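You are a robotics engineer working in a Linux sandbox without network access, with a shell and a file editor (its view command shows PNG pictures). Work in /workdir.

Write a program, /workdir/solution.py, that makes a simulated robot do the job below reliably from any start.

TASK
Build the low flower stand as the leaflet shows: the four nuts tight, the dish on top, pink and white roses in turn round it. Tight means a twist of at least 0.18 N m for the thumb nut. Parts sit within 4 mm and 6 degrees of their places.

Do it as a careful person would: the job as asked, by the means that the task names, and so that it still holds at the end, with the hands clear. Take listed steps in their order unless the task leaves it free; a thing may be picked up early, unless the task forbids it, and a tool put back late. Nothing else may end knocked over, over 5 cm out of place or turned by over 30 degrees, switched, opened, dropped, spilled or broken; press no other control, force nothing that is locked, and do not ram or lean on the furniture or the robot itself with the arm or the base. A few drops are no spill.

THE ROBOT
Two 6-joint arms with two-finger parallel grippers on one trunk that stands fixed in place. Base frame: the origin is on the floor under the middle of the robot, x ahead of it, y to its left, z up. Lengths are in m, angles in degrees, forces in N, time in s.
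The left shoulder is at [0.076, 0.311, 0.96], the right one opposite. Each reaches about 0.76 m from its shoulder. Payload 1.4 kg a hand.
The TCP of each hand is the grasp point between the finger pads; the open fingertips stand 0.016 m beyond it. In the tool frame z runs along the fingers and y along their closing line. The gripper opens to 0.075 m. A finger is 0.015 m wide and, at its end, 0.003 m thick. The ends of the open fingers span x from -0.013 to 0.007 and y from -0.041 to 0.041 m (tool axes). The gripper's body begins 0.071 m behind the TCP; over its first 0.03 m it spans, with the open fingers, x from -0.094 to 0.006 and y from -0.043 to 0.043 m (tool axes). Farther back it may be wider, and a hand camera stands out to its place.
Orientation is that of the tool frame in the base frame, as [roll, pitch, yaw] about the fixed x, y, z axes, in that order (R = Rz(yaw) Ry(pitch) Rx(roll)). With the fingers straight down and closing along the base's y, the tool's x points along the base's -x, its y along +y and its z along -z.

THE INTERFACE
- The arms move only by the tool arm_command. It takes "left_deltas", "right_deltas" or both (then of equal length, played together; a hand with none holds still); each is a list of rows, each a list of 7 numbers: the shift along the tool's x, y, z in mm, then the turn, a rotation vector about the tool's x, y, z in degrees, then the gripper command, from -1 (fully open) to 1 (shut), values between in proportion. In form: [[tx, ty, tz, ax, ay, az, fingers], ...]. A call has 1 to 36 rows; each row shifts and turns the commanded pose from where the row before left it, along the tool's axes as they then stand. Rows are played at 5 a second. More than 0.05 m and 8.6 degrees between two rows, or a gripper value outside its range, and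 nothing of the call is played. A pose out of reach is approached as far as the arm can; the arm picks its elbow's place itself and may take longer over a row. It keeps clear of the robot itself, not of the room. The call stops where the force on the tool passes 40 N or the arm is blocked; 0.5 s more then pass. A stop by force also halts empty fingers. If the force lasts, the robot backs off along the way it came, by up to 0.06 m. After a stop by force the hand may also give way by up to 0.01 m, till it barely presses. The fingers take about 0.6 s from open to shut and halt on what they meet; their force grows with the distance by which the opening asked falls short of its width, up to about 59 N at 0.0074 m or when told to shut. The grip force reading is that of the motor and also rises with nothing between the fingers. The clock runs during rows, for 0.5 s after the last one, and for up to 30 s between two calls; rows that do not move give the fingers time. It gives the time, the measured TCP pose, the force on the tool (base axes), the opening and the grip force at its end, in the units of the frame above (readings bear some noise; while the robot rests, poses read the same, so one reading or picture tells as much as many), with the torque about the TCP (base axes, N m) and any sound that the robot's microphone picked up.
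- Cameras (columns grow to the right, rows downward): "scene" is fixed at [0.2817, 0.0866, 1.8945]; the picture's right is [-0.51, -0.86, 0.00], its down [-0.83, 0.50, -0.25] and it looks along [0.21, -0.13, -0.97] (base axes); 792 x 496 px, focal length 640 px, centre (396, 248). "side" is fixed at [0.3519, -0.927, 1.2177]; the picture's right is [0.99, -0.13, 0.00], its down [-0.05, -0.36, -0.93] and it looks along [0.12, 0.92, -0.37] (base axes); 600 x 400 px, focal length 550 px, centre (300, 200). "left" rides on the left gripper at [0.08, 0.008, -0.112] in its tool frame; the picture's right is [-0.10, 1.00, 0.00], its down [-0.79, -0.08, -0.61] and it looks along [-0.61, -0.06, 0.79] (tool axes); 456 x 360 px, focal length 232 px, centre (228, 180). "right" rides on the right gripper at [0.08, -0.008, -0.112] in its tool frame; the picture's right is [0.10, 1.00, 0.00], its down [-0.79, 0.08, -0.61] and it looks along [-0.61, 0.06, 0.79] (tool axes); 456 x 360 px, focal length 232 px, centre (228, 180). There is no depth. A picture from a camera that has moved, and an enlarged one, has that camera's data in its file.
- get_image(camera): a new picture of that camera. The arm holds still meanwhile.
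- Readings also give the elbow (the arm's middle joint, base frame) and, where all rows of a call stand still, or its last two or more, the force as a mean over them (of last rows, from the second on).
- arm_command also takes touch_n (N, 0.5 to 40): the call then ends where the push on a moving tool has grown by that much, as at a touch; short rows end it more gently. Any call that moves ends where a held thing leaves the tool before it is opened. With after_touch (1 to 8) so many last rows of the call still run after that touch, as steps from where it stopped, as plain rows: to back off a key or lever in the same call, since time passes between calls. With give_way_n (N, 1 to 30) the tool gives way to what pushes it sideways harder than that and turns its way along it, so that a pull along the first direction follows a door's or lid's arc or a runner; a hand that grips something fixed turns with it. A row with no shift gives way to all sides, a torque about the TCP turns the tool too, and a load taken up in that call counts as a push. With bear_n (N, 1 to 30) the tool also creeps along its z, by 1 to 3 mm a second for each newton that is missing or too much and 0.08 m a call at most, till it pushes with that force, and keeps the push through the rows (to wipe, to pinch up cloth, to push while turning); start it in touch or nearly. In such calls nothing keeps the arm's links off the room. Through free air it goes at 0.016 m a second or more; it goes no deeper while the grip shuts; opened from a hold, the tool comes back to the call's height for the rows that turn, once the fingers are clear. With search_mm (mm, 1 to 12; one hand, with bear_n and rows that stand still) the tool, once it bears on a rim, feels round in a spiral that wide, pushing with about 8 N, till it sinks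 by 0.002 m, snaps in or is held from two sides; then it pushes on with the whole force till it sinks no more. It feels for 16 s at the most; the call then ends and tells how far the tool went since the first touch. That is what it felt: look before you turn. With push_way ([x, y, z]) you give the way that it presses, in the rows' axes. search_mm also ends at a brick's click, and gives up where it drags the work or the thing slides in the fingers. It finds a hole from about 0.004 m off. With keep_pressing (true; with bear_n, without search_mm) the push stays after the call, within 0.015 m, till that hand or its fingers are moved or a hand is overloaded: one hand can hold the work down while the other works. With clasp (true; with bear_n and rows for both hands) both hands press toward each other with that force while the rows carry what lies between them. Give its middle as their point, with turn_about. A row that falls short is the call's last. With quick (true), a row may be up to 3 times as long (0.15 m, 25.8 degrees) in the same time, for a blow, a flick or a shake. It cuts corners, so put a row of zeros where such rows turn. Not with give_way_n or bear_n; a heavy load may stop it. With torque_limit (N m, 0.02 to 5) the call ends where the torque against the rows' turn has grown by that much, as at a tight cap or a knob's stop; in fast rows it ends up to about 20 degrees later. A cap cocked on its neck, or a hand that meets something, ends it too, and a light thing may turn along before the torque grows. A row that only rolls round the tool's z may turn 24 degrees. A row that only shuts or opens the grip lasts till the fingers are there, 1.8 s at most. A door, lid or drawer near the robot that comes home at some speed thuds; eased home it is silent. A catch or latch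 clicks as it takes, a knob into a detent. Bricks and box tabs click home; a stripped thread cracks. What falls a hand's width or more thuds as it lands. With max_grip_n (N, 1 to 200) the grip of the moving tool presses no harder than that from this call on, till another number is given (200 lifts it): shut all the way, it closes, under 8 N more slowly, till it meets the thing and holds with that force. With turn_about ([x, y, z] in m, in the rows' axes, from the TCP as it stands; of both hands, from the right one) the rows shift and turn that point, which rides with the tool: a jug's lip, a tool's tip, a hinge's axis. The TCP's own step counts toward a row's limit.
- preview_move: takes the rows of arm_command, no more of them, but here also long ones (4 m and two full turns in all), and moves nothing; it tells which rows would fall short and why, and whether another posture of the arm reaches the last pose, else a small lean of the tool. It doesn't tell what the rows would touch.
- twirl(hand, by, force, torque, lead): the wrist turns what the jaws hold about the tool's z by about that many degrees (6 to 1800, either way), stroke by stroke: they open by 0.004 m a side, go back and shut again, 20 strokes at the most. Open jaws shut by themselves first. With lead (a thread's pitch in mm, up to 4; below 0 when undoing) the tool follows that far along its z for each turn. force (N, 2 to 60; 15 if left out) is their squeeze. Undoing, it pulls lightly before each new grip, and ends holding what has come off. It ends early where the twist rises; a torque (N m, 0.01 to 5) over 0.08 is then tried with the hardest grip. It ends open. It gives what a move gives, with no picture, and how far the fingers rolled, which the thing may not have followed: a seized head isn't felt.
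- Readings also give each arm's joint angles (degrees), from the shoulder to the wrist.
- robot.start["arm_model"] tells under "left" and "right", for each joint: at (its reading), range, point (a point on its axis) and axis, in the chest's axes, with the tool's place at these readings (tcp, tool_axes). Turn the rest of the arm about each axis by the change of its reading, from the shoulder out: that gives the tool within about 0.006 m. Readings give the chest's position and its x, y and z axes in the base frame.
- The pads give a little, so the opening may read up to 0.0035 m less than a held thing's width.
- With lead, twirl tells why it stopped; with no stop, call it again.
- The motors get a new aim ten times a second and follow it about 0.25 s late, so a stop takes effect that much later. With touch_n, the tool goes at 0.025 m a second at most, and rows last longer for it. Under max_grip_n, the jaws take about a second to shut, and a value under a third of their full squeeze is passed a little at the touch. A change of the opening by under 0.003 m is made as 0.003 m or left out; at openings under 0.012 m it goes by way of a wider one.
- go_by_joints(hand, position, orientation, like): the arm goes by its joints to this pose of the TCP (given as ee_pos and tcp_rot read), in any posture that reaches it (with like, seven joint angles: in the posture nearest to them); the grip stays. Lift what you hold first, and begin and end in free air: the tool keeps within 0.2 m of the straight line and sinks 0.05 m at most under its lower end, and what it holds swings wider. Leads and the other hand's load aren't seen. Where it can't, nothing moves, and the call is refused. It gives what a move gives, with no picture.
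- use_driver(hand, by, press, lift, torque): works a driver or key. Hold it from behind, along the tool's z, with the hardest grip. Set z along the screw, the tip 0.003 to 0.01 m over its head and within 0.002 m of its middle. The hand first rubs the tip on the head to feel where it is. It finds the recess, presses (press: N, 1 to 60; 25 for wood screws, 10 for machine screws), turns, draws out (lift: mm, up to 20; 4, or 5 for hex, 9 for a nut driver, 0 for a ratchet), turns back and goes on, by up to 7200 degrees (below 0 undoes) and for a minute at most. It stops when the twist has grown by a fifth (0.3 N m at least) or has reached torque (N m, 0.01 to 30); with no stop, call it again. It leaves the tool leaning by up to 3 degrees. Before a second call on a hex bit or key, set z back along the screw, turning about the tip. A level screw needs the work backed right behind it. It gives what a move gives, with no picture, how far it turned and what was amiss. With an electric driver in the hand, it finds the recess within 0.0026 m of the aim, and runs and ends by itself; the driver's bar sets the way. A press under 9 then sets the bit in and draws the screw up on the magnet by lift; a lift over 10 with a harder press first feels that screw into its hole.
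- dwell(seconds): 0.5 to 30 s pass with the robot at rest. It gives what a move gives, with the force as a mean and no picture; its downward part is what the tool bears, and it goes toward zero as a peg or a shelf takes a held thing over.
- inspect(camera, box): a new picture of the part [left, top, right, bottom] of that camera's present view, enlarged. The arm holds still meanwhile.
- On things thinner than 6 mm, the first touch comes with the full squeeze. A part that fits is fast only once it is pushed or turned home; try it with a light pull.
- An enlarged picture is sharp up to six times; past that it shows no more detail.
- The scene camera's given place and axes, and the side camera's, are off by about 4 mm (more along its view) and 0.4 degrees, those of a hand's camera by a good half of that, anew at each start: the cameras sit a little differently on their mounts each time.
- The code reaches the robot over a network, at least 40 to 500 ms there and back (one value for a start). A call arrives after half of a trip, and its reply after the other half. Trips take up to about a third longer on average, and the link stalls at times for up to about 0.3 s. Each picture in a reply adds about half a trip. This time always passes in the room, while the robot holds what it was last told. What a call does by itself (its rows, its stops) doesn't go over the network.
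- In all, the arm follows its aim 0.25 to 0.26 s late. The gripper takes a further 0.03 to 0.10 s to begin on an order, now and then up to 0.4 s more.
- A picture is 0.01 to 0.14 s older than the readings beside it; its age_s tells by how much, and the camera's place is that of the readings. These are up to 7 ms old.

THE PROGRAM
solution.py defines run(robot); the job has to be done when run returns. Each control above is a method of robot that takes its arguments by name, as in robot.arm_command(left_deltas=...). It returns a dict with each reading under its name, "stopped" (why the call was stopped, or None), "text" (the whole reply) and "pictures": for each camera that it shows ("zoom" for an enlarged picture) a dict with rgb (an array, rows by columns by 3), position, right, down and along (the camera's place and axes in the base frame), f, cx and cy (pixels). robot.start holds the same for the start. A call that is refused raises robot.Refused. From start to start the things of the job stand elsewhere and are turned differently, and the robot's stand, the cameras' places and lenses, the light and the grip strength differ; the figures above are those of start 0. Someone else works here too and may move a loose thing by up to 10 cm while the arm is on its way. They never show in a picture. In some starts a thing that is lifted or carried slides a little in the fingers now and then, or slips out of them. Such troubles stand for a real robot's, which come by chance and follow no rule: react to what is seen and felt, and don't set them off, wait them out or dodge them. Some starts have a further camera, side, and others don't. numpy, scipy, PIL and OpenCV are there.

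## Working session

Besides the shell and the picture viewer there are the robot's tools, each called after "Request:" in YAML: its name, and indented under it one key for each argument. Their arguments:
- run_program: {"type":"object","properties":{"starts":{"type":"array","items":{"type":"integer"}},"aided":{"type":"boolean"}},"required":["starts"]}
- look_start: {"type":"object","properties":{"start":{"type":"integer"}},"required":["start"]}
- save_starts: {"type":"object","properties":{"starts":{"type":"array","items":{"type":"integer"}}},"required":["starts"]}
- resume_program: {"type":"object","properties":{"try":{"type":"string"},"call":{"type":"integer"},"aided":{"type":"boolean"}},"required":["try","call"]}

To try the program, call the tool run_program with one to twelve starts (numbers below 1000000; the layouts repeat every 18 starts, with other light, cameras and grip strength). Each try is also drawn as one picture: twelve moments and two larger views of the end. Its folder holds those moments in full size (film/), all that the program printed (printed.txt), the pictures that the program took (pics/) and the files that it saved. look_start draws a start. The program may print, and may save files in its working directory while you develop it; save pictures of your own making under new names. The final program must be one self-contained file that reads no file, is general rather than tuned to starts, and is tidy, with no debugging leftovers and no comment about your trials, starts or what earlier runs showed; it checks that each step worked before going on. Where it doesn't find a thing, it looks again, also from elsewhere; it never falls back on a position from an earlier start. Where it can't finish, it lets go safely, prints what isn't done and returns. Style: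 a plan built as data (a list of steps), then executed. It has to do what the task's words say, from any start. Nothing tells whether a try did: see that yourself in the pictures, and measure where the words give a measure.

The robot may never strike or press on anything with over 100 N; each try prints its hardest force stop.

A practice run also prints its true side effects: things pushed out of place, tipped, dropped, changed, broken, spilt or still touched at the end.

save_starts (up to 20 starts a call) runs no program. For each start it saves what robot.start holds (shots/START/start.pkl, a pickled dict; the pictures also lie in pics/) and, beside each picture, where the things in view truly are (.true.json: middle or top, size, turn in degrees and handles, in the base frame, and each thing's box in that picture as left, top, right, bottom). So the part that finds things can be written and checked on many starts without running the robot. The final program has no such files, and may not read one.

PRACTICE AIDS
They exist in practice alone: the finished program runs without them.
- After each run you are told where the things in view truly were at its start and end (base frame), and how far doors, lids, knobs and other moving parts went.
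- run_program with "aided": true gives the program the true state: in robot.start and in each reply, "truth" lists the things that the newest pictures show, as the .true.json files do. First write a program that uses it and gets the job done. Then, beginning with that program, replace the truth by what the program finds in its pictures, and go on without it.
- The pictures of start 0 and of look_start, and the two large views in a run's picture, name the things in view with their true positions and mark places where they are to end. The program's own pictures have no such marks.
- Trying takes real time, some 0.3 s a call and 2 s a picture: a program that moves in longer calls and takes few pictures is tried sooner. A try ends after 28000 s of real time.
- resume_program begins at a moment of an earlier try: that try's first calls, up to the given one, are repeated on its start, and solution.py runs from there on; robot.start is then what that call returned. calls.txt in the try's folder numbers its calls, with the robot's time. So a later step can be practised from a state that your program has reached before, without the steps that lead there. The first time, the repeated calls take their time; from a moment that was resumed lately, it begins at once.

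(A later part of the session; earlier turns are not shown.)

```bash
cd /workdir; cat dev/work.py
```

```text
# ---------------------------------------------------------------- taking and placing

# Where on the fingers (tool x, z) the part's axis lies and how high on the part (mm), its width there and
# the opening to come with (mm), the squeeze and the part's weight (N), the tilts that may be used (degrees),
# the angle after which the part looks the same (degrees), how far it is lifted free, and how far it can
# slide in the fingers without leaving them (mm).
Grip = collections.namedtuple("Grip", "pinch height width opening squeeze weight tilts period lift slide")
STEP = 7.5
AZIMUTHS = np.arange(0, 360, STEP)
GRIPS = {
    "post": Grip((0, 3), 82, 12, 30, 59, 0.6, range(61, 77, 3), 90, 51, 50),
    "plate": Grip((6, 13), 7, 36, 56, 59, 2.7, range(35, 56, 3), 90, 35, 8),
    "nut": Grip((6, 14), 5, 25, 42, 25, 0.7, range(30, 56, 5), STEP, 25, 0),
    "dish": Grip((0, 3), 92, 40, 55, 30, 2.6, range(45, 76, 5), 45, 30, 0),
    "rose": Grip((0, 6), 47, 38, 50, 15, 0.1, range(40, 76, 5), STEP, 35, 0),
}
FALLEN = {
    "post": GRIPS["post"]._replace(pinch=(-2, 13), tilts=range(61, 121, 6)),
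    "nut": GRIPS["nut"]._replace(pinch=(0, 10), height=7, tilts=range(-54, 140, 8)),
    "rose": GRIPS["rose"]._replace(tilts=range(40, 140, 8)),
}


def hold(grip, azimuth, tilt):
    """The hand's pose in the frame of the part that it holds, from angles in degrees."""
    R = hand(azimuth * DEG, tilt * DEG, np.zeros(3))[:3, :3]
    return pose(R, (UP * grip.height - R @ (grip.pinch[0], 0, grip.pinch[1])) * MM)


def backed(T, distance):
    return shifted(T, -distance * T[:3, 2])


def around(p, radius, low, high):
    return p + np.array([(a * radius, b * radius, z) for a, b in CORNERS for z in (low, high)])


def astray(part):
    """Whether a part is loose, but doesn't stand on the table."""
    return not part.holder and (lean_of(part.T) > 3 * DEG or part.p[2] > TABLE + 2 * MM)


def release_pose(part, place, grasp):
    """The pose in which a part is let go at a place. On the table it lies, or leans as far as the hand needs."""
    if place[2, 3] > TABLE + 1 * MM:
        return place
    tilt = math.atan2(-grasp[2, 0], -grasp[2, 2]) / DEG
    lean = tilt - np.clip(tilt - RESTS[part.name][0], -25, 48 if part.name in FALLEN else 80)
    return part.shape.rested(place[:3, :3] @ rot(grasp[:3, 1] * lean * DEG), place[:3, 3] + UP * 3 * MM * (abs(lean) > 1))


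class Handling:
    """Chooses how to hold parts, takes them, and brings them to a pose."""

    def __init__(self, room):
        self.room = room
        self.whim = 0.0  # how much chance has a say in the choice of a grasp, so that a new try differs from the last

    def ease(self, arm, part, H, opening):
        """How easily the hand gets to H, where it holds the part, and away: 0 or less if not at all."""
        grip, room = GRIPS[part.name], self.room
        halfway, lifted, highest = (shifted(H, UP * rise * MM) for rise in (grip.lift / 2, grip.lift, grip.lift + grip.slide))
        if any(arm.chain.leeway(arm.chain.angles(X)) < 0 for X in (H, lifted)):
            return -1.0
        qs = [arm.solve(X) for X in (H, backed(H, 0.02), backed(H, 0.05), halfway, lifted)]
        leeway = min(arm.chain.leeway(q) for q in qs)
        if leeway < 2 * DEG:
            return -1.0
        gap = room.clearance(arm, qs, opening * MM, [part] + room.other(arm).bodies, False,
                             slack=grip.height < 10 or H[2, 3] < TABLE + 0.025).min()
        ease = min(gap / (10 * MM), leeway / (12 * DEG), 1.0) + 0.1 * gap / 0.03 + 0.1 * leeway
        ease *= 1 if arm.chain.leeway(arm.solve(highest)) > 2 * DEG else 0.7
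        return ease * DICE.uniform(1 - self.whim, 1) if gap > 0 else -1.0

    def headroom(self, arm, H):
        """How far the hand can rise straight from H, up to the length by which its part may slide."""
        rises = np.linspace(0, GRIPS[arm.held.name].slide * MM, 6)
        qs = [arm.solve(shifted(H, UP * rise)) for rise in rises[1:]]
        gaps = self.room.clearance(arm, qs, arm.opening, self.room.other(arm).bodies, False)
        return rises[np.argmin([arm.chain.leeway(q) > 2 * DEG and gap > 4 * MM for q, gap in zip(qs, gaps)] + [False])]

    def arcs(self, arm, nut, place, grasp):
        """From each azimuth, how many degrees a hand with this grasp can turn a nut at that place clockwise."""
        qs = {i: arm.solve(spun(place, azimuth) @ grasp) for i, azimuth in enumerate(AZIMUTHS)}
        qs = {i: q for i, q in qs.items() if arm.chain.leeway(q) > 4 * DEG}
        free = np.zeros(len(AZIMUTHS), bool)
        if qs:
            free[list(qs)] = self.room.clearance(arm, list(qs.values()), 46 * MM, [nut] + self.room.other(arm).bodies,
                                                 False, 0.012, True) > 6 * MM
        return STEP * np.array([min(np.argmin(np.roll(free, -i - 1)[::-1]) - 1, 20) for i in range(len(free))])

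    def placings(self, arm, part, place, grasp, turns):
        """How easily a hand with this grasp holds the part at the place, turned by each of these angles."""
        eases = np.array([self.ease(arm, part, release_pose(part, spun(place, turn), grasp) @ grasp, GRIPS[part.name].width + 10)
                          for turn in turns])
        if part.name == "nut" and place[2, 3] > TABLE + 0.1:
            return np.minimum(1.5 * eases, self.arcs(arm, part, place, grasp) / 150)
        return eases

    def choose(self, arm, part, T, place):
        """The easiest grasp that takes the part from T to the place, after its ease."""
        usual, best = GRIPS[part.name], (-1.0, None)
        grip = FALLEN.get(part.name, usual) if lean_of(T) > 45 * DEG else usual
        azimuths = AZIMUTHS[AZIMUTHS % (90 if part.name == "post" else STEP) == 0]
        for tilt in grip.tilts:
            liking, grasps = 1 - 0.008 * abs(tilt - usual.tilts[0]), [hold(grip, azimuth, tilt) for azimuth in azimuths]
            taking = np.array([self.ease(arm, part, T @ grasp, grip.opening) for grasp in grasps])
            if taking.max() * liking > max(best[0], 0):
                placing = self.placings(arm, part, place, grasps[0], azimuths)
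                placing = np.array([placing[(azimuths - azimuth) % grip.period == 0].max() for azimuth in azimuths])
                eases = liking * np.minimum(taking, placing) * (0.8 + 0.2 * np.maximum(taking, placing).clip(0, 1))
                best = max(best, (eases.max(), grasps[np.argmax(eases)]), key=lambda option: option[0])
        return best

    def handiest(self, parts, place):
        """Of all ways to bring one of these parts to the place: the best one's ease, grasp, arm and part."""
        options = []
        for arm, part in sorted(itertools.product(self.room.arms, parts), key=lambda pair: norm(pair[0].chain.origin - pair[1].p)):
            options.append((*self.choose(arm, part, part.T, place), arm, part))
            if options[-1][0] > 0.5 + self.whim:
                break
        return max(options, key=lambda option: option[0])

    def facing(self, arm, place):
        """The held part's pose at the place, turned by whole periods to where the arm holds it most easily, or None."""
        turns, grasp = np.arange(0, 360, GRIPS[arm.held.name].period), inv(arm.held.seat)
        eases = self.placings(arm, arm.held, place, grasp, turns)
        return release_pose(arm.held, spun(place, turns[np.argmax(eases)]), grasp) if eases.max() > 0 else None

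    def holding(self):
        return next((arm for arm in self.room.arms if arm.held), None)

    def fetch(self, parts, place):
        """Get one of these parts into a hand that can bring it to the place. Returns the arm and the part's goal."""
        parts = list(filter(astray, parts)) or parts
        for _ in range(5):
            arm = self.holding()
            if not arm:
                ease, grasp, arm, part = self.handiest(parts, place)
                LOG('fetch', part.name, arm.side, round(ease, 2), part.p, None if grasp is None else round(math.atan2(-grasp[2, 0], -grasp[2, 2]) / DEG))
                if ease <= 0:
                    self.relay(parts, place)
                    continue
                self.take(arm, part, grasp)
            goal = self.facing(arm, place)
            if goal is not None:
                return arm, goal
            self.relay([arm.held], place)
        raise Trouble(f"no arm can bring a {parts[0].name} to its place")

    def relay(self, parts, place=None):
        """Set one of these parts down on the table, where an arm can take it on to the place."""
        room, arm = self.room, self.holding()
        for T in room.free_places(parts[0])[:60:2]:
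            if place is None or RESTS[parts[0].name][0] or any(self.choose(taker, parts[0], T, place)[0] > 0.1 for taker in room.arms):
                if not self.holding():
                    ease, grasp, arm, part = self.handiest(parts, T)
                    if ease <= 0:
                        continue
                    LOG('relay grasp', arm.side, round(ease, 2), round(math.atan2(-grasp[2, 0], -grasp[2, 2]) / DEG))
                    self.take(arm, part, grasp)
                goal = self.facing(arm, T)
                if goal is not None:
                    LOG('RELAY', arm.held.name, goal[:3, 3], round(lean_of(goal) / DEG))
                    return self.set_down(arm, goal)
        raise Trouble(f"no arm can bring a {parts[0].name} to its place")

    def set_down(self, arm, goal):
        """Let the held part down on the table, and see where it has come to rest."""
        room, part = self.room, arm.held
        room.travel(arm, shifted(goal, UP * (0.02 + arm.slide * max(goal[2, 2], 0))) @ inv(part.seat))
        room.look([arm], None, {part: doubt(2, 2)})
        self.sink(arm, goal, 1.0)
        self.let_go(arm, None)
        part.lost = True
        room.review()

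    def grip(self, arm, part, grasp):
        """Close in on a part by the hand's own camera, and shut the fingers on it."""
        room, grip = self.room, GRIPS[part.name]
        arm.open_to(grip.opening * MM)
        room.travel(arm, backed(part.T @ grasp, 0.05))
        rack = part.holder if part.holder and part.holder.name in CONTENTS else part
        free = {rack: doubt(3, 4, 3, 3) if astray(part) else doubt(2, 1, 0.01, 0.01)}
        free.setdefault(part, doubt(0.7, 1, 0.01, 0.5))
        for distance in (0.015, 0):
            counts = room.look([arm], around(np.append((part.T @ grasp)[:2, 3] if astray(part) else part.p[:2], part.p[2]), 0.06, 0, 0.1), free)
            seen, found = np.sum([tally(counts, body=body) for body in room.family(rack)], axis=0)
            if found < max(10, 0.4 * seen):
                raise Trouble(f"the {part.name} is not where it was")
            arm.glide(backed(part.T @ grasp, distance))
        arm.settle(part.T @ grasp, 1.5 * MM)
        LOG('settle miss', twist_to(arm.hand.T, part.T @ grasp) / U, arm.trim / DEG)
        arm.shut(grip.squeeze)
        LOG('shut', arm.opening, arm.reply[arm.side + '_gripper_force'], twist_to(arm.hand.T, part.T @ grasp) / U)
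        if abs(arm.opening - (grip.width - 1) * MM) > 4 * MM:
            raise Trouble(f"the {part.name} is not between the fingers")
        part.T = shifted(part.T, -arm.hand.T[:3, 1] * apply(inv(arm.hand.T), apply(part.T, UP * grip.height * MM))[1])
        arm.carry(part, grip)

    def take(self, arm, part, grasp):
        self.grip(arm, part, grasp)
        lifted = shifted(arm.hand.T, UP * GRIPS[part.name].lift * MM)
        arm.glide(shifted(lifted, UP * self.headroom(arm, lifted)), 0.006)
        LOG('lifted', arm.opening, arm.reply[arm.side + '_gripper_force'])

    def sight(self, arm, points, unsure=1.0):
        """Measure the held part against the stand round these points, from both hands. Returns whether it shows."""
        room = self.room
        counts = room.look([arm, room.other(arm)], points, {arm.held: doubt(1.2 * unsure, unsure)})
        seen, found = np.sum([tally(counts, body=body) for body in room.outlined(room.named("base")[0])], axis=0)
        if found < 0.35 * seen:
            raise Trouble("the stand is not where it was")
        seen, found = tally(counts, body=arm.held)
        return found > max(12, 0.45 * seen)

    def allow_for_slide(self, arm):
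        """See whether a post has slid in the fingers; what looks so must look so before another background too."""
        post, room = arm.held, self.room
        slide = room.slide_of(arm) if post.name == "post" else 0.0
        if slide > 4 * MM:
            step = 0.015 * unit(np.cross(UP, post.p - room.other(arm).camera.p))
            for T in [T for T in (shifted(post.T, step), shifted(post.T, -step)) if self.fits(arm, T)][:1]:
                arm.glide(T @ inv(post.seat))
                slide = min(slide, room.slide_of(arm))
            post.T = post.T @ upright(-UP * max(slide, 0))
            LOG('SLID', slide)

    def check_hold(self, arm, points):
        """See how the held part lies in the fingers."""
        self.allow_for_slide(arm)
        if not (self.sight(arm, points, 2) or self.room.find_swung(arm) and self.sight(arm, points, 2)):
            raise Trouble(f"the {arm.held.name} is not seen in the fingers")

    def fits(self, arm, T):
        """Whether the arm can hold its part at T."""
        q = arm.solve(T @ inv(arm.held.seat))
        return arm.chain.leeway(q) > 2 * DEG and self.room.clearance(arm, [q], arm.opening, load=False, slack=True)[0] > 2 * MM

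    def carry(self, arm, T, points):
        """Bring the held part to T, high enough to clear the stand had it slid, with the other hand's camera on these points."""
        arm.slide = self.headroom(arm, T @ inv(arm.held.seat))
        self.room.travel(arm, shifted(T, UP * arm.slide) @ inv(arm.held.seat))
        if arm.held.name == "post":
            self.room.watch(arm, points)
            self.allow_for_slide(arm)
            if self.fits(arm, T):
                arm.glide(T @ inv(arm.held.seat))
        self.room.watch(arm, points)
        self.check_hold(arm, points)

    def hover(self, arm, T, points, within):
        """Bring the held part to T, in free air, by what both hands' cameras show."""
        part = arm.held
        if not self.fits(arm, T):
            raise Trouble(f"the {part.name} lies badly in the fingers")
        arm.glide(T @ inv(part.seat), 0.005)
        for _ in range(5):
            arm.settle(T @ inv(part.seat), within, 3, part.seat)
            self.sight(arm, points)
            miss = twist_to(part.T, T)
            LOG('hover', miss / U, arm.trim / DEG)
            if norm(miss[:2]) < 1.3 * within and abs(miss[2]) < 3.5 * MM and norm(miss[3:]) < 1.3 * DEG:
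                return
        if norm(miss[:2]) > 3 * within or abs(miss[2]) > 7 * MM:
            raise Trouble(f"the {part.name} does not come to rest over its place")

    def press(self, arm, steps):
        """Go through (part pose, force) steps, pushing at the held part's foot."""
        seat = arm.held.seat
< truncated lines 273-360 >
...arm.held
        self.let_go(arm, holder)
        part.T = goal
        seen, found = tally(room.look([arm, room.other(arm)], points, {part: doubt(1.0, 1.0)}), body=part)
        LOG('left', part.name, found, seen)
        if found < 0.3 * seen or not self.sits(part, goal, 1.5):
            part.ride(None)
            raise Trouble(f"the {part.name} has not stayed in its place")
        part.T = spun(goal, wrap(yaw_of(part.T) - yaw_of(goal)) / DEG * (part.name == "dish"))

    def take_stock(self):
        """Find the things, and how the hands and their cameras truly lie."""
        room = self.room
        for arm in room.arms:
            room.park(arm)
            room.find_fingers(arm)
        room.survey()
        for arm in room.arms:
            room.calibrate(arm)
        self.sockets = sorted(SOCKETS, key=lambda socket: -norm(apply(self.base.T, socket)[:2]))

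    def fit_post(self, number):
        """Set a post's lowest corner into the socket, push it into the socket's corner, and stand it up there."""
        place = self.on_base(self.sockets[number] + UP * SOCKET_FLOOR)
        if self.fitted("post", place):
            return
        arm, goal = self.fetch(self.loose("post"), place)
        post, mouth = arm.held, shifted(goal, UP * (SOCKET_TOP - SOCKET_FLOOR))
        points = around(mouth[:3, 3], 0.02, -0.02, 0.06)
        self.carry(arm, shifted(mouth, UP * 0.015), points)

        def leaning(corner, inside, lean, height):
            R = rot(np.cross(UP, unit(corner)) * lean * DEG)
            return pose(R @ mouth[:3, :3], mouth[:3, 3] + (corner * (6 - inside) + UP * height - R @ corner * 6) * MM)

        corners = sorted((mouth[:3, :3] @ (a, b, 0) for a, b in CORNERS), key=lambda way: way @ arm.hand.T[:3, 2])
        for corner in [way for way in corners if self.fits(arm, leaning(way, 3, 10, 2))][:2] * 2:
            self.hover(arm, leaning(corner, 3, 10, 3), points, 1.5 * MM)
            self.press(arm, [(leaning(corner, 3, 10, -1), -1.5 * s * UP) for s in (0.3, 0.6, 1, 1, 1)]
                       + [(leaning(corner, 3 - 3 * s, 10, -2), 1.3 * s * corner - 1.5 * UP) for s in (0.2, 0.4, 0.6, 0.8, 1, 1, 1, 1)]
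                       + [(leaning(corner, 0, 10 - 10 * s, -3), (1.3 - 0.5 * s) * corner - (1.5 + s) * UP) for s in np.linspace(0.1, 1, 10)]
                       + [(leaning(corner, 0, 0, -5), s * corner - 2.5 * UP) for s in (0.55, 0.3, 0, 0, 0)])
            miss = twist_to(mouth, post.T)
            LOG('entered', miss / U)
            if miss[2] < -5 * MM and norm(miss[:2]) < 4.5 * MM:
                self.sink(arm, goal, 4)
                if self.sight(arm, points) and self.sits(post, goal):
                    return self.leave(arm, self.base, goal, points)
            self.raise_to(arm, shifted(mouth, UP * 0.014), points)
        raise Trouble("the post does not go into its socket")

    def lay_plate(self):
        place = self.on_base(UP * (SOCKET_FLOOR + SHOULDER))
        if not self.fitted("plate", place):
            arm, goal = self.fetch(self.loose("plate"), place)
            points = around(goal[:3, 3], 0.085, -0.04, 0.03)
            self.carry(arm, shifted(goal, UP * 0.026), points)
            self.lower(arm, goal, STUD_TIP - SHOULDER, points, 3)
            self.leave(arm, self.base, goal, points)

    def start_nut(self, place):
        """Set a nut on its stud and give it its first turn. Returns the arm, which is still round the nut."""
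        arm, goal = self.fetch(self.loose("nut"), shifted(place, UP * THREAD))
        nut, points = arm.held, around(place[:3, 3], 0.03, -0.02, 0.03)
        self.carry(arm, shifted(goal, UP * 0.02), points)
        self.lower(arm, goal, STUD_TIP - SHOULDER - PLATE_TOP - THREAD, points, 1.5)
        grasp = inv(nut.seat)
        path = self.swing(arm, goal, grasp, 0, -max(self.arcs(arm, nut, goal, grasp)[0], STEP))
        self.make_room(arm, path)
        arm.follow(path, force=-1.5 * UP)
        arm.release(self.base)
        nut.T = goal
        return arm

    def swing(self, arm, T, grasp, start, end):
        return [arm.solve(spun(T, azimuth) @ grasp) for azimuth in np.linspace(start, end, int(abs(end - start) / 8) + 2)]

    def make_room(self, arm, path):
        if self.room.clearance(arm, path, 46 * MM, self.room.things, False).min() < 15 * MM:
            self.room.park(self.room.other(arm))

    def nut_height(self, arm, nut, place):
        """How far the nut stands above its seat."""
        nut.T, helper = upright((*place[:2, 3], nut.p[2])), self.room.other(arm)
        for unsure in (1.5, 4):
            counts = self.room.look([arm] + [helper] * (not self.room.parked(helper)), around(place[:3, 3], 0.04, -0.03, 0.03),
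                                    {nut: doubt(unsure / 3, 1, unsure)})
            seen, found = tally(counts, body=nut)
            LOG('height', twist_to(place, nut.T)[:5] / U[:5], seen, found)
            if found > max(10, 0.4 * seen):
                return nut.p[2] - place[2, 3]
        nut.ride(None)
        raise Trouble("the nut is not seen on its stud")

    def best_stroke(self, arms, nut, place):
        """The longest stroke on a nut: its arc, arm, grasp and first pose."""
        grip, level, strokes = GRIPS["nut"]._replace(pinch=(5, 15)), shifted(place, UP * 1 * MM), []
        for arm, tilt in itertools.product(arms, grip.tilts):
            arcs = self.arcs(arm, nut, level, hold(grip, 0, tilt))
            strokes.append((arcs.max(), arm, hold(grip, 0, tilt), spun(level, AZIMUTHS[np.argmax(arcs)])))
        return max(strokes, key=lambda stroke: stroke[0] * DICE.uniform(1 - self.whim, 1))

    def screw_nut(self, number):
        """Run a nut down in light strokes, and tighten it with the hardest grip."""
        room, place = self.room, self.on_base(self.sockets[number] + UP * (SOCKET_FLOOR + SHOULDER + PLATE_TOP))
        starter = None if self.fitted("nut", place) else self.start_nut(place)
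        nut = self.fitted("nut", place)
        arc, arm, grasp, start = self.best_stroke(room.arms, nut, place)
        if starter and self.best_stroke([starter], nut, place)[0] >= 0.7 * arc:
            arc, arm, grasp, start = self.best_stroke([starter], nut, place)
        LOG('arc', arm.side, round(math.atan2(-grasp[2, 0], -grasp[2, 2]) / DEG), round(wrap(yaw_of(start)) / DEG), arc)
        if arc < 3 * STEP:
            raise Trouble("no hand has room to turn the nut")
        if arm is not starter or arm.hand.T[2, 0] > -0.3:
            self.withdraw()
            arm.open_to(46 * MM)
            entry = max((spun(start, -turn) @ grasp for turn in np.arange(0, arc, STEP)), key=lambda H: self.ease(arm, nut, H, 46))
            room.travel(arm, backed(entry, 0.04))
            self.nut_height(arm, nut, place)
            arm.glide(entry)
        self.make_room(arm, self.swing(arm, start, grasp, 0, -arc))
        height = nut.p[2] - place[2, 3]
        for stroke in range(int(10 * 360 / arc)):
            if stroke % 4 == 3:
                height = self.nut_height(arm, nut, place)
            arm.open_to(46 * MM, later=True)
            ahead = apply(inv(start), arm.hand.p + arm.hand.T[:3, 2])
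            path = self.swing(arm, start, grasp, (math.atan2(ahead[1], ahead[0]) / DEG - 90) % -360 + 90, 0)
            arm.follow(path, 0.06, quick=True, max_grip_n=200)
            LOG('back', twist_to(arm.pose_at(path[-1]), arm.hand.T) / U, arm.trim / DEG)
            arm.learn_trim(path[-1])
            arm.get_in_step(anyway=norm(arm.hand.p - arm.pose_at(path[-1])[:3, 3]) > 7 * MM)
            if height > 0.2 * MM:
                turn, starting = min(arc, 360 * height / PITCH), height > THREAD - 1 * MM
                arm.open_to((GRIPS["nut"].width - 2.5) * MM, later=True)
                path = self.swing(arm, start, grasp, 0, -turn)
                arm.follow(path, 0.033 if starting else 0.05, force=-(1.5 if starting else 0.3) * UP, quick=not starting)
                LOG('stroke', stroke, twist_to(arm.pose_at(path[-1]), arm.hand.T) / U, arm.wrench, arm.opening, arm.reply[arm.side + '_gripper_force'])
                height -= PITCH * turn / 360
                nut.T = shifted(place, UP * max(height, 0))
            elif self.tighten(arm, self.swing(arm, start, grasp, 0, -arc)):
                break
        else:
            raise Trouble("the nut does not get tight")
        arm.open_to(46 * MM)
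        arm.glide(backed(arm.hand.T, 0.05))
        if abs(self.nut_height(arm, nut, place)) > 1.5 * MM:
            raise Trouble("the nut is not down on the plate")
        nut.T = place

    def tighten(self, arm, path):
        """Turn along the path bit by bit with the hardest grip. Returns whether the twist has shown the nut tight."""
        arm.open_to(0, later=True)
        twists = []
        for q in path[1:]:
            if arm.play([q + arm.offset(q)]):
                return False
            LOG('  twist', arm.wrench, twist_to(arm.pose_at(q), arm.hand.T) / U, arm.opening)
            if arm.wrench[5] > TIGHT:
                arm.shiver(q, size=1.0, rows=6)
                LOG('  shivered', arm.wrench, twist_to(arm.pose_at(q), arm.hand.T) / U)
                twists.append(arm.wrench[5])
                if max(twists) > TIGHT or sum(twist > FAIRLY_TIGHT for twist in twists) > 1:
                    return True
        return False

    def set_dish(self):
        plate = self.room.named("plate")[0]
        place = plate.T @ upright(UP * PLATE_TOP)
        if not self.fitted("dish", place):
            arm, goal = self.fetch(self.loose("dish"), place)
            points = around(goal[:3, 3], 0.075, -0.01, 0.09)
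            self.carry(arm, shifted(goal, UP * 0.036), points)
            self.lower(arm, goal, BOSS_TOP - PLATE_TOP, points, 3)
            self.leave(arm, plate, goal, points)

    def square_dish(self):
        """The dish's pose, turned by whole holes to where its axes come nearest to the base's."""
        dish = self.room.named("dish")[0]
        return spun(dish.T, 45 * round(wrap(yaw_of(self.base.T) - yaw_of(dish.T)) / (45 * DEG)))

    def rose_place(self, number):
        return self.square_dish() @ upright(HOLES[number] + UP * (FOAM - STEM_DEPTH))

    def plant_rose(self, tint, number):
        room, dish = self.room, self.room.named("dish")[0]
        if not self.fitted("rose", self.rose_place(number)):
            arm, goal = self.fetch(self.loose("rose", tint), self.rose_place(number))
            seat, points = inv(dish.T) @ goal, around(goal[:3, 3], 0.04, 0.01, 0.09)
            self.carry(arm, shifted(goal, UP * (STEM_DEPTH + 0.012)), points)
            room.look([arm, room.other(arm)], around(dish.p, 0.085, -0.02, 0.09), {dish: doubt(0.5, 1.0, 0.01, 0.01)})
            LOG('dish', dish.p, wrap(yaw_of(dish.T) - yaw_of(self.base.T), 45 * DEG) / DEG)
            self.lower(arm, dish.T @ seat, STEM_DEPTH, points, 2)
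            self.leave(arm, dish, dish.T @ seat, points)

    def check_top(self):
        """Look the top over from both hands. Set in anew a rose that doesn't sit, and turn the dish true."""
        room, dish = self.room, self.room.named("dish")[0]
        points = around(dish.p, 0.085, -0.02, 0.1)
        for _ in range(4):
            for tint, number in ROSES:
                self.plant_rose(tint, number)
            for arm in room.arms:
                room.glance(arm, dish.p + UP * 0.03, 32, 0.3)
            seen, found = tally(room.look(room.arms, points, {dish: doubt(0.5, 2, 0.01, 0.01)}), body=dish)
            if found < max(40, 0.4 * seen):
                raise Trouble("the dish is not seen on the plate")
            seats = {rose: rose.seat for rose in room.named("rose")}
            counts = room.look(room.arms, points, {rose: doubt(1, 1, 2) for rose in seats})
            for rose, seat in seats.items():
                seen, found = tally(counts, body=rose)
                LOG('top rose', found, seen)
                if seen > 25 and (found < 0.2 * seen or not self.sits(rose, dish.T @ seat, 2)):
                    rose.ride(None)
                else:
                    rose.seat = seat
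            error = wrap(yaw_of(self.base.T) - yaw_of(self.square_dish())) / DEG
            LOG('top', error)
            if not all(rose.holder for rose in seats):
                room.review()
            elif abs(error) > 2:
                self.turn_dish(spun(dish.T, error), points)
            else:
                return
        raise Trouble("the top does not come right")

    def turn_dish(self, goal, points):
        """Turn the dish on its boss by the flower in its middle."""
        dish, plate = self.room.named("dish")[0], self.room.named("plate")[0]
        ease, grasp, arm, _ = self.handiest([dish], goal)
        if ease <= 0:
            raise Trouble("no hand has room to turn the dish")
        self.grip(arm, dish, grasp)
        arm.load = 0.0
        arm.shiver(arm.solve(upright(dish.p, yaw_of(goal)) @ inv(dish.seat)))
        self.let_go(arm, plate)
        dish.T = goal

    def do(self, action, *details):
        """Do a step; where it goes wrong, clear the view, look round and try another way. Returns whether it is done."""
        for attempt in range(6):
            self.whim = min(0.2 * attempt, 0.6)
            try:
                if attempt:
                    self.withdraw()
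                if self.sockets:
                    self.room.review()
                if attempt == 3 and self.holding():
                    self.relay([self.holding().held])
                action(self, *details)
                return True
            except (Trouble, self.room.robot.Refused, ValueError) as trouble:
                LOG('TROUBLE', trouble, '' if isinstance(trouble, Trouble) else __import__('traceback').format_exc())
                print("Trouble:", trouble)
        return False

    def clear_away(self):
        """Set down what is still in a hand, and park both."""
        self.withdraw()
        if self.holding():
            self.relay([self.holding().held])
            self.withdraw()


ROSES = [("pink", number) for number in (0, 2, 4, 6)] + [("white", number) for number in (1, 3, 5, 7)]
PLAN = [
    ("finding the things", Builder.take_stock),
    *[(f"post {number + 1}", Builder.fit_post, number) for number in range(4)],
    ("the plate", Builder.lay_plate),
    *[(f"nut {number + 1}", Builder.screw_nut, number) for number in range(4)],
    ("the dish", Builder.set_dish),
    *[(f"the {tint} rose in hole {number + 1}", Builder.plant_rose, tint, number) for tint, number in ROSES],
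    ("the last check", Builder.check_top),
]


def run(robot):
    builder = Builder(Room(robot))
    undone = list(itertools.dropwhile(lambda step: builder.do(*step[1:]), PLAN))
    for thing in builder.room.things:
        thing.lost = False
    if not builder.do(Builder.clear_away):
        print("The hands are not clear.")
    print("Not done: " + ", ".join(step[0] for step in undone) if undone else "The flower stand is built.")
```

```bash
cd /workdir; sed -n 270,364p dev/work.py
```

```text
    def press(self, arm, steps):
        """Go through (part pose, force) steps, pushing at the held part's foot."""
        seat = arm.held.seat
        if arm.bear([(T @ inv(seat), force) for T, force in steps], seat[:3, 3]):
            raise Trouble(f"the {arm.held.name} met something")

    def sink(self, arm, goal, force):
        """Let the held part down to its goal, press it home, and ease off."""
        part = arm.held
        heights = np.linspace(part.p[2] - goal[2, 3], 0, int(abs(part.p[2] - goal[2, 3]) / (3 * MM)) + 2)
        self.press(arm, [(shifted(goal, UP * z), -1.0 * UP) for z in heights] + [(goal, -force * s * UP) for s in (0.6, 1, 1, 1, 1)])
        LOG('sunk', twist_to(goal, part.T) / U)
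        arm.load = 0.0
        self.press(arm, [(shifted(goal, UP * (part.p[2] - goal[2, 3])), -force * s * UP) for s in (0.6, 0.3, 0.1, 0.1, 0.1)])

    def dips(self, arm, mouth):
        """Whether the held part goes past this pose under the lightest of pushes."""
        self.press(arm, [(shifted(mouth, -UP * depth * MM), np.zeros(3)) for depth in (-2, 0, 1, 2, 3, 4, 5, 6, 7, 8, 9, 9, 9)])
        LOG('dipped', twist_to(mouth, arm.held.T) / U)
        return arm.held.p[2] < mouth[2, 3] - 4 * MM

    def sits(self, part, goal, leniency=1.0):
        miss = twist_to(goal, part.T) / leniency
        LOG('sits', part.name, miss * leniency / U)
        return norm(miss[:2]) < 2.5 * MM and -3.5 * MM < miss[2] < 1.8 * MM and norm(miss[3:5]) < 2.5 * DEG

    def raise_to(self, arm, T, points):
        """After a miss, lift the held part straight up to the height of T."""
        arm.load = GRIPS[arm.held.name].weight
        for _ in range(2):
            arm.glide(shifted(arm.hand.T, UP * max(T[2, 3] - arm.held.p[2], 0)), 0.005)
            self.check_hold(arm, points)
            if arm.held.p[2] > T[2, 3] - 5 * MM:
                break

    def lower(self, arm, goal, height, points, force):
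        """Let the held part down from that height onto its goal. A part that a miss would upset is tried lightly first."""
        part, mouth = arm.held, shifted(goal, UP * height)
        for aside in [np.zeros(3)] * 2 + [1.1 * MM * heading(angle * DEG) for angle in (0, 120, 240)]:
            self.hover(arm, shifted(mouth, aside + UP * 4 * MM), points, 1.0 * MM)
            if part.name != "rose" or self.dips(arm, shifted(mouth, aside)):
                self.sink(arm, goal, force)
                if self.sight(arm, points) and self.sits(part, goal):
                    return
            self.raise_to(arm, shifted(mouth, UP * 0.009), points)
        raise Trouble(f"the {part.name} does not go onto its place")

    def let_go(self, arm, holder):
        width = GRIPS[arm.held.name].width
        arm.release(holder)
        arm.open_to((width + 10) * MM)
        arm.glide(backed(arm.hand.T, 0.05))

    def withdraw(self):
        """Take both hands clear of the things, and the empty ones out of the way."""
        room = self.room
        for arm in sorted(room.arms, key=lambda arm: room.clearance(arm, [arm.q], arm.opening)[0]):
            arm.trim, arm.load = np.zeros(6), GRIPS[arm.held.name].weight if arm.held else 0.0
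            arm.get_in_step(anyway=True)
            if not arm.held and arm.opening > WIDE * (1 - arm.fingers) / 2 + 1.5 * MM:
                arm.open_to(arm.opening + 10 * MM)
            if room.clearance(arm, [arm.q], arm.opening)[0] < 5 * MM:
                arm.glide(shifted(arm.hand.T, UP * GRIPS[arm.held.name].lift * MM) if arm.held else backed(arm.hand.T, 0.04))
            room.park(arm)


# ---------------------------------------------------------------- the steps of the leaflet

class Builder(Handling):
    """Each step leaves alone what is done already, so that it can be tried again."""

    sockets = ()

    @property
    def base(self):
        return self.room.named("base")[0]

    def loose(self, name, tint=None):
        """The parts of a kind that are not yet in the stand."""
        return [part for part in self.room.named(name) if self.base not in part.lineage() and part.tint == tint]

    def fitted(self, name, place):
        """The part of that kind that the stand has at this place, or None."""
        return next((part for part in self.room.family(self.base) if part.name == name and norm(part.p - place[:3, 3]) < 0.015), None)

    def on_base(self, offset):
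        return self.base.T @ upright(offset)

    def leave(self, arm, holder, goal, points):
        """Let go of the part, and see that it stays at its goal."""
        room, part = self.room, arm.held
        self.let_go(arm, holder)
        part.T = goal
        seen, found = tally(room.look([arm, room.other(arm)], points, {part: doubt(1.0, 1.0)}), body=part)
        LOG('left', part.name, found, seen)
```

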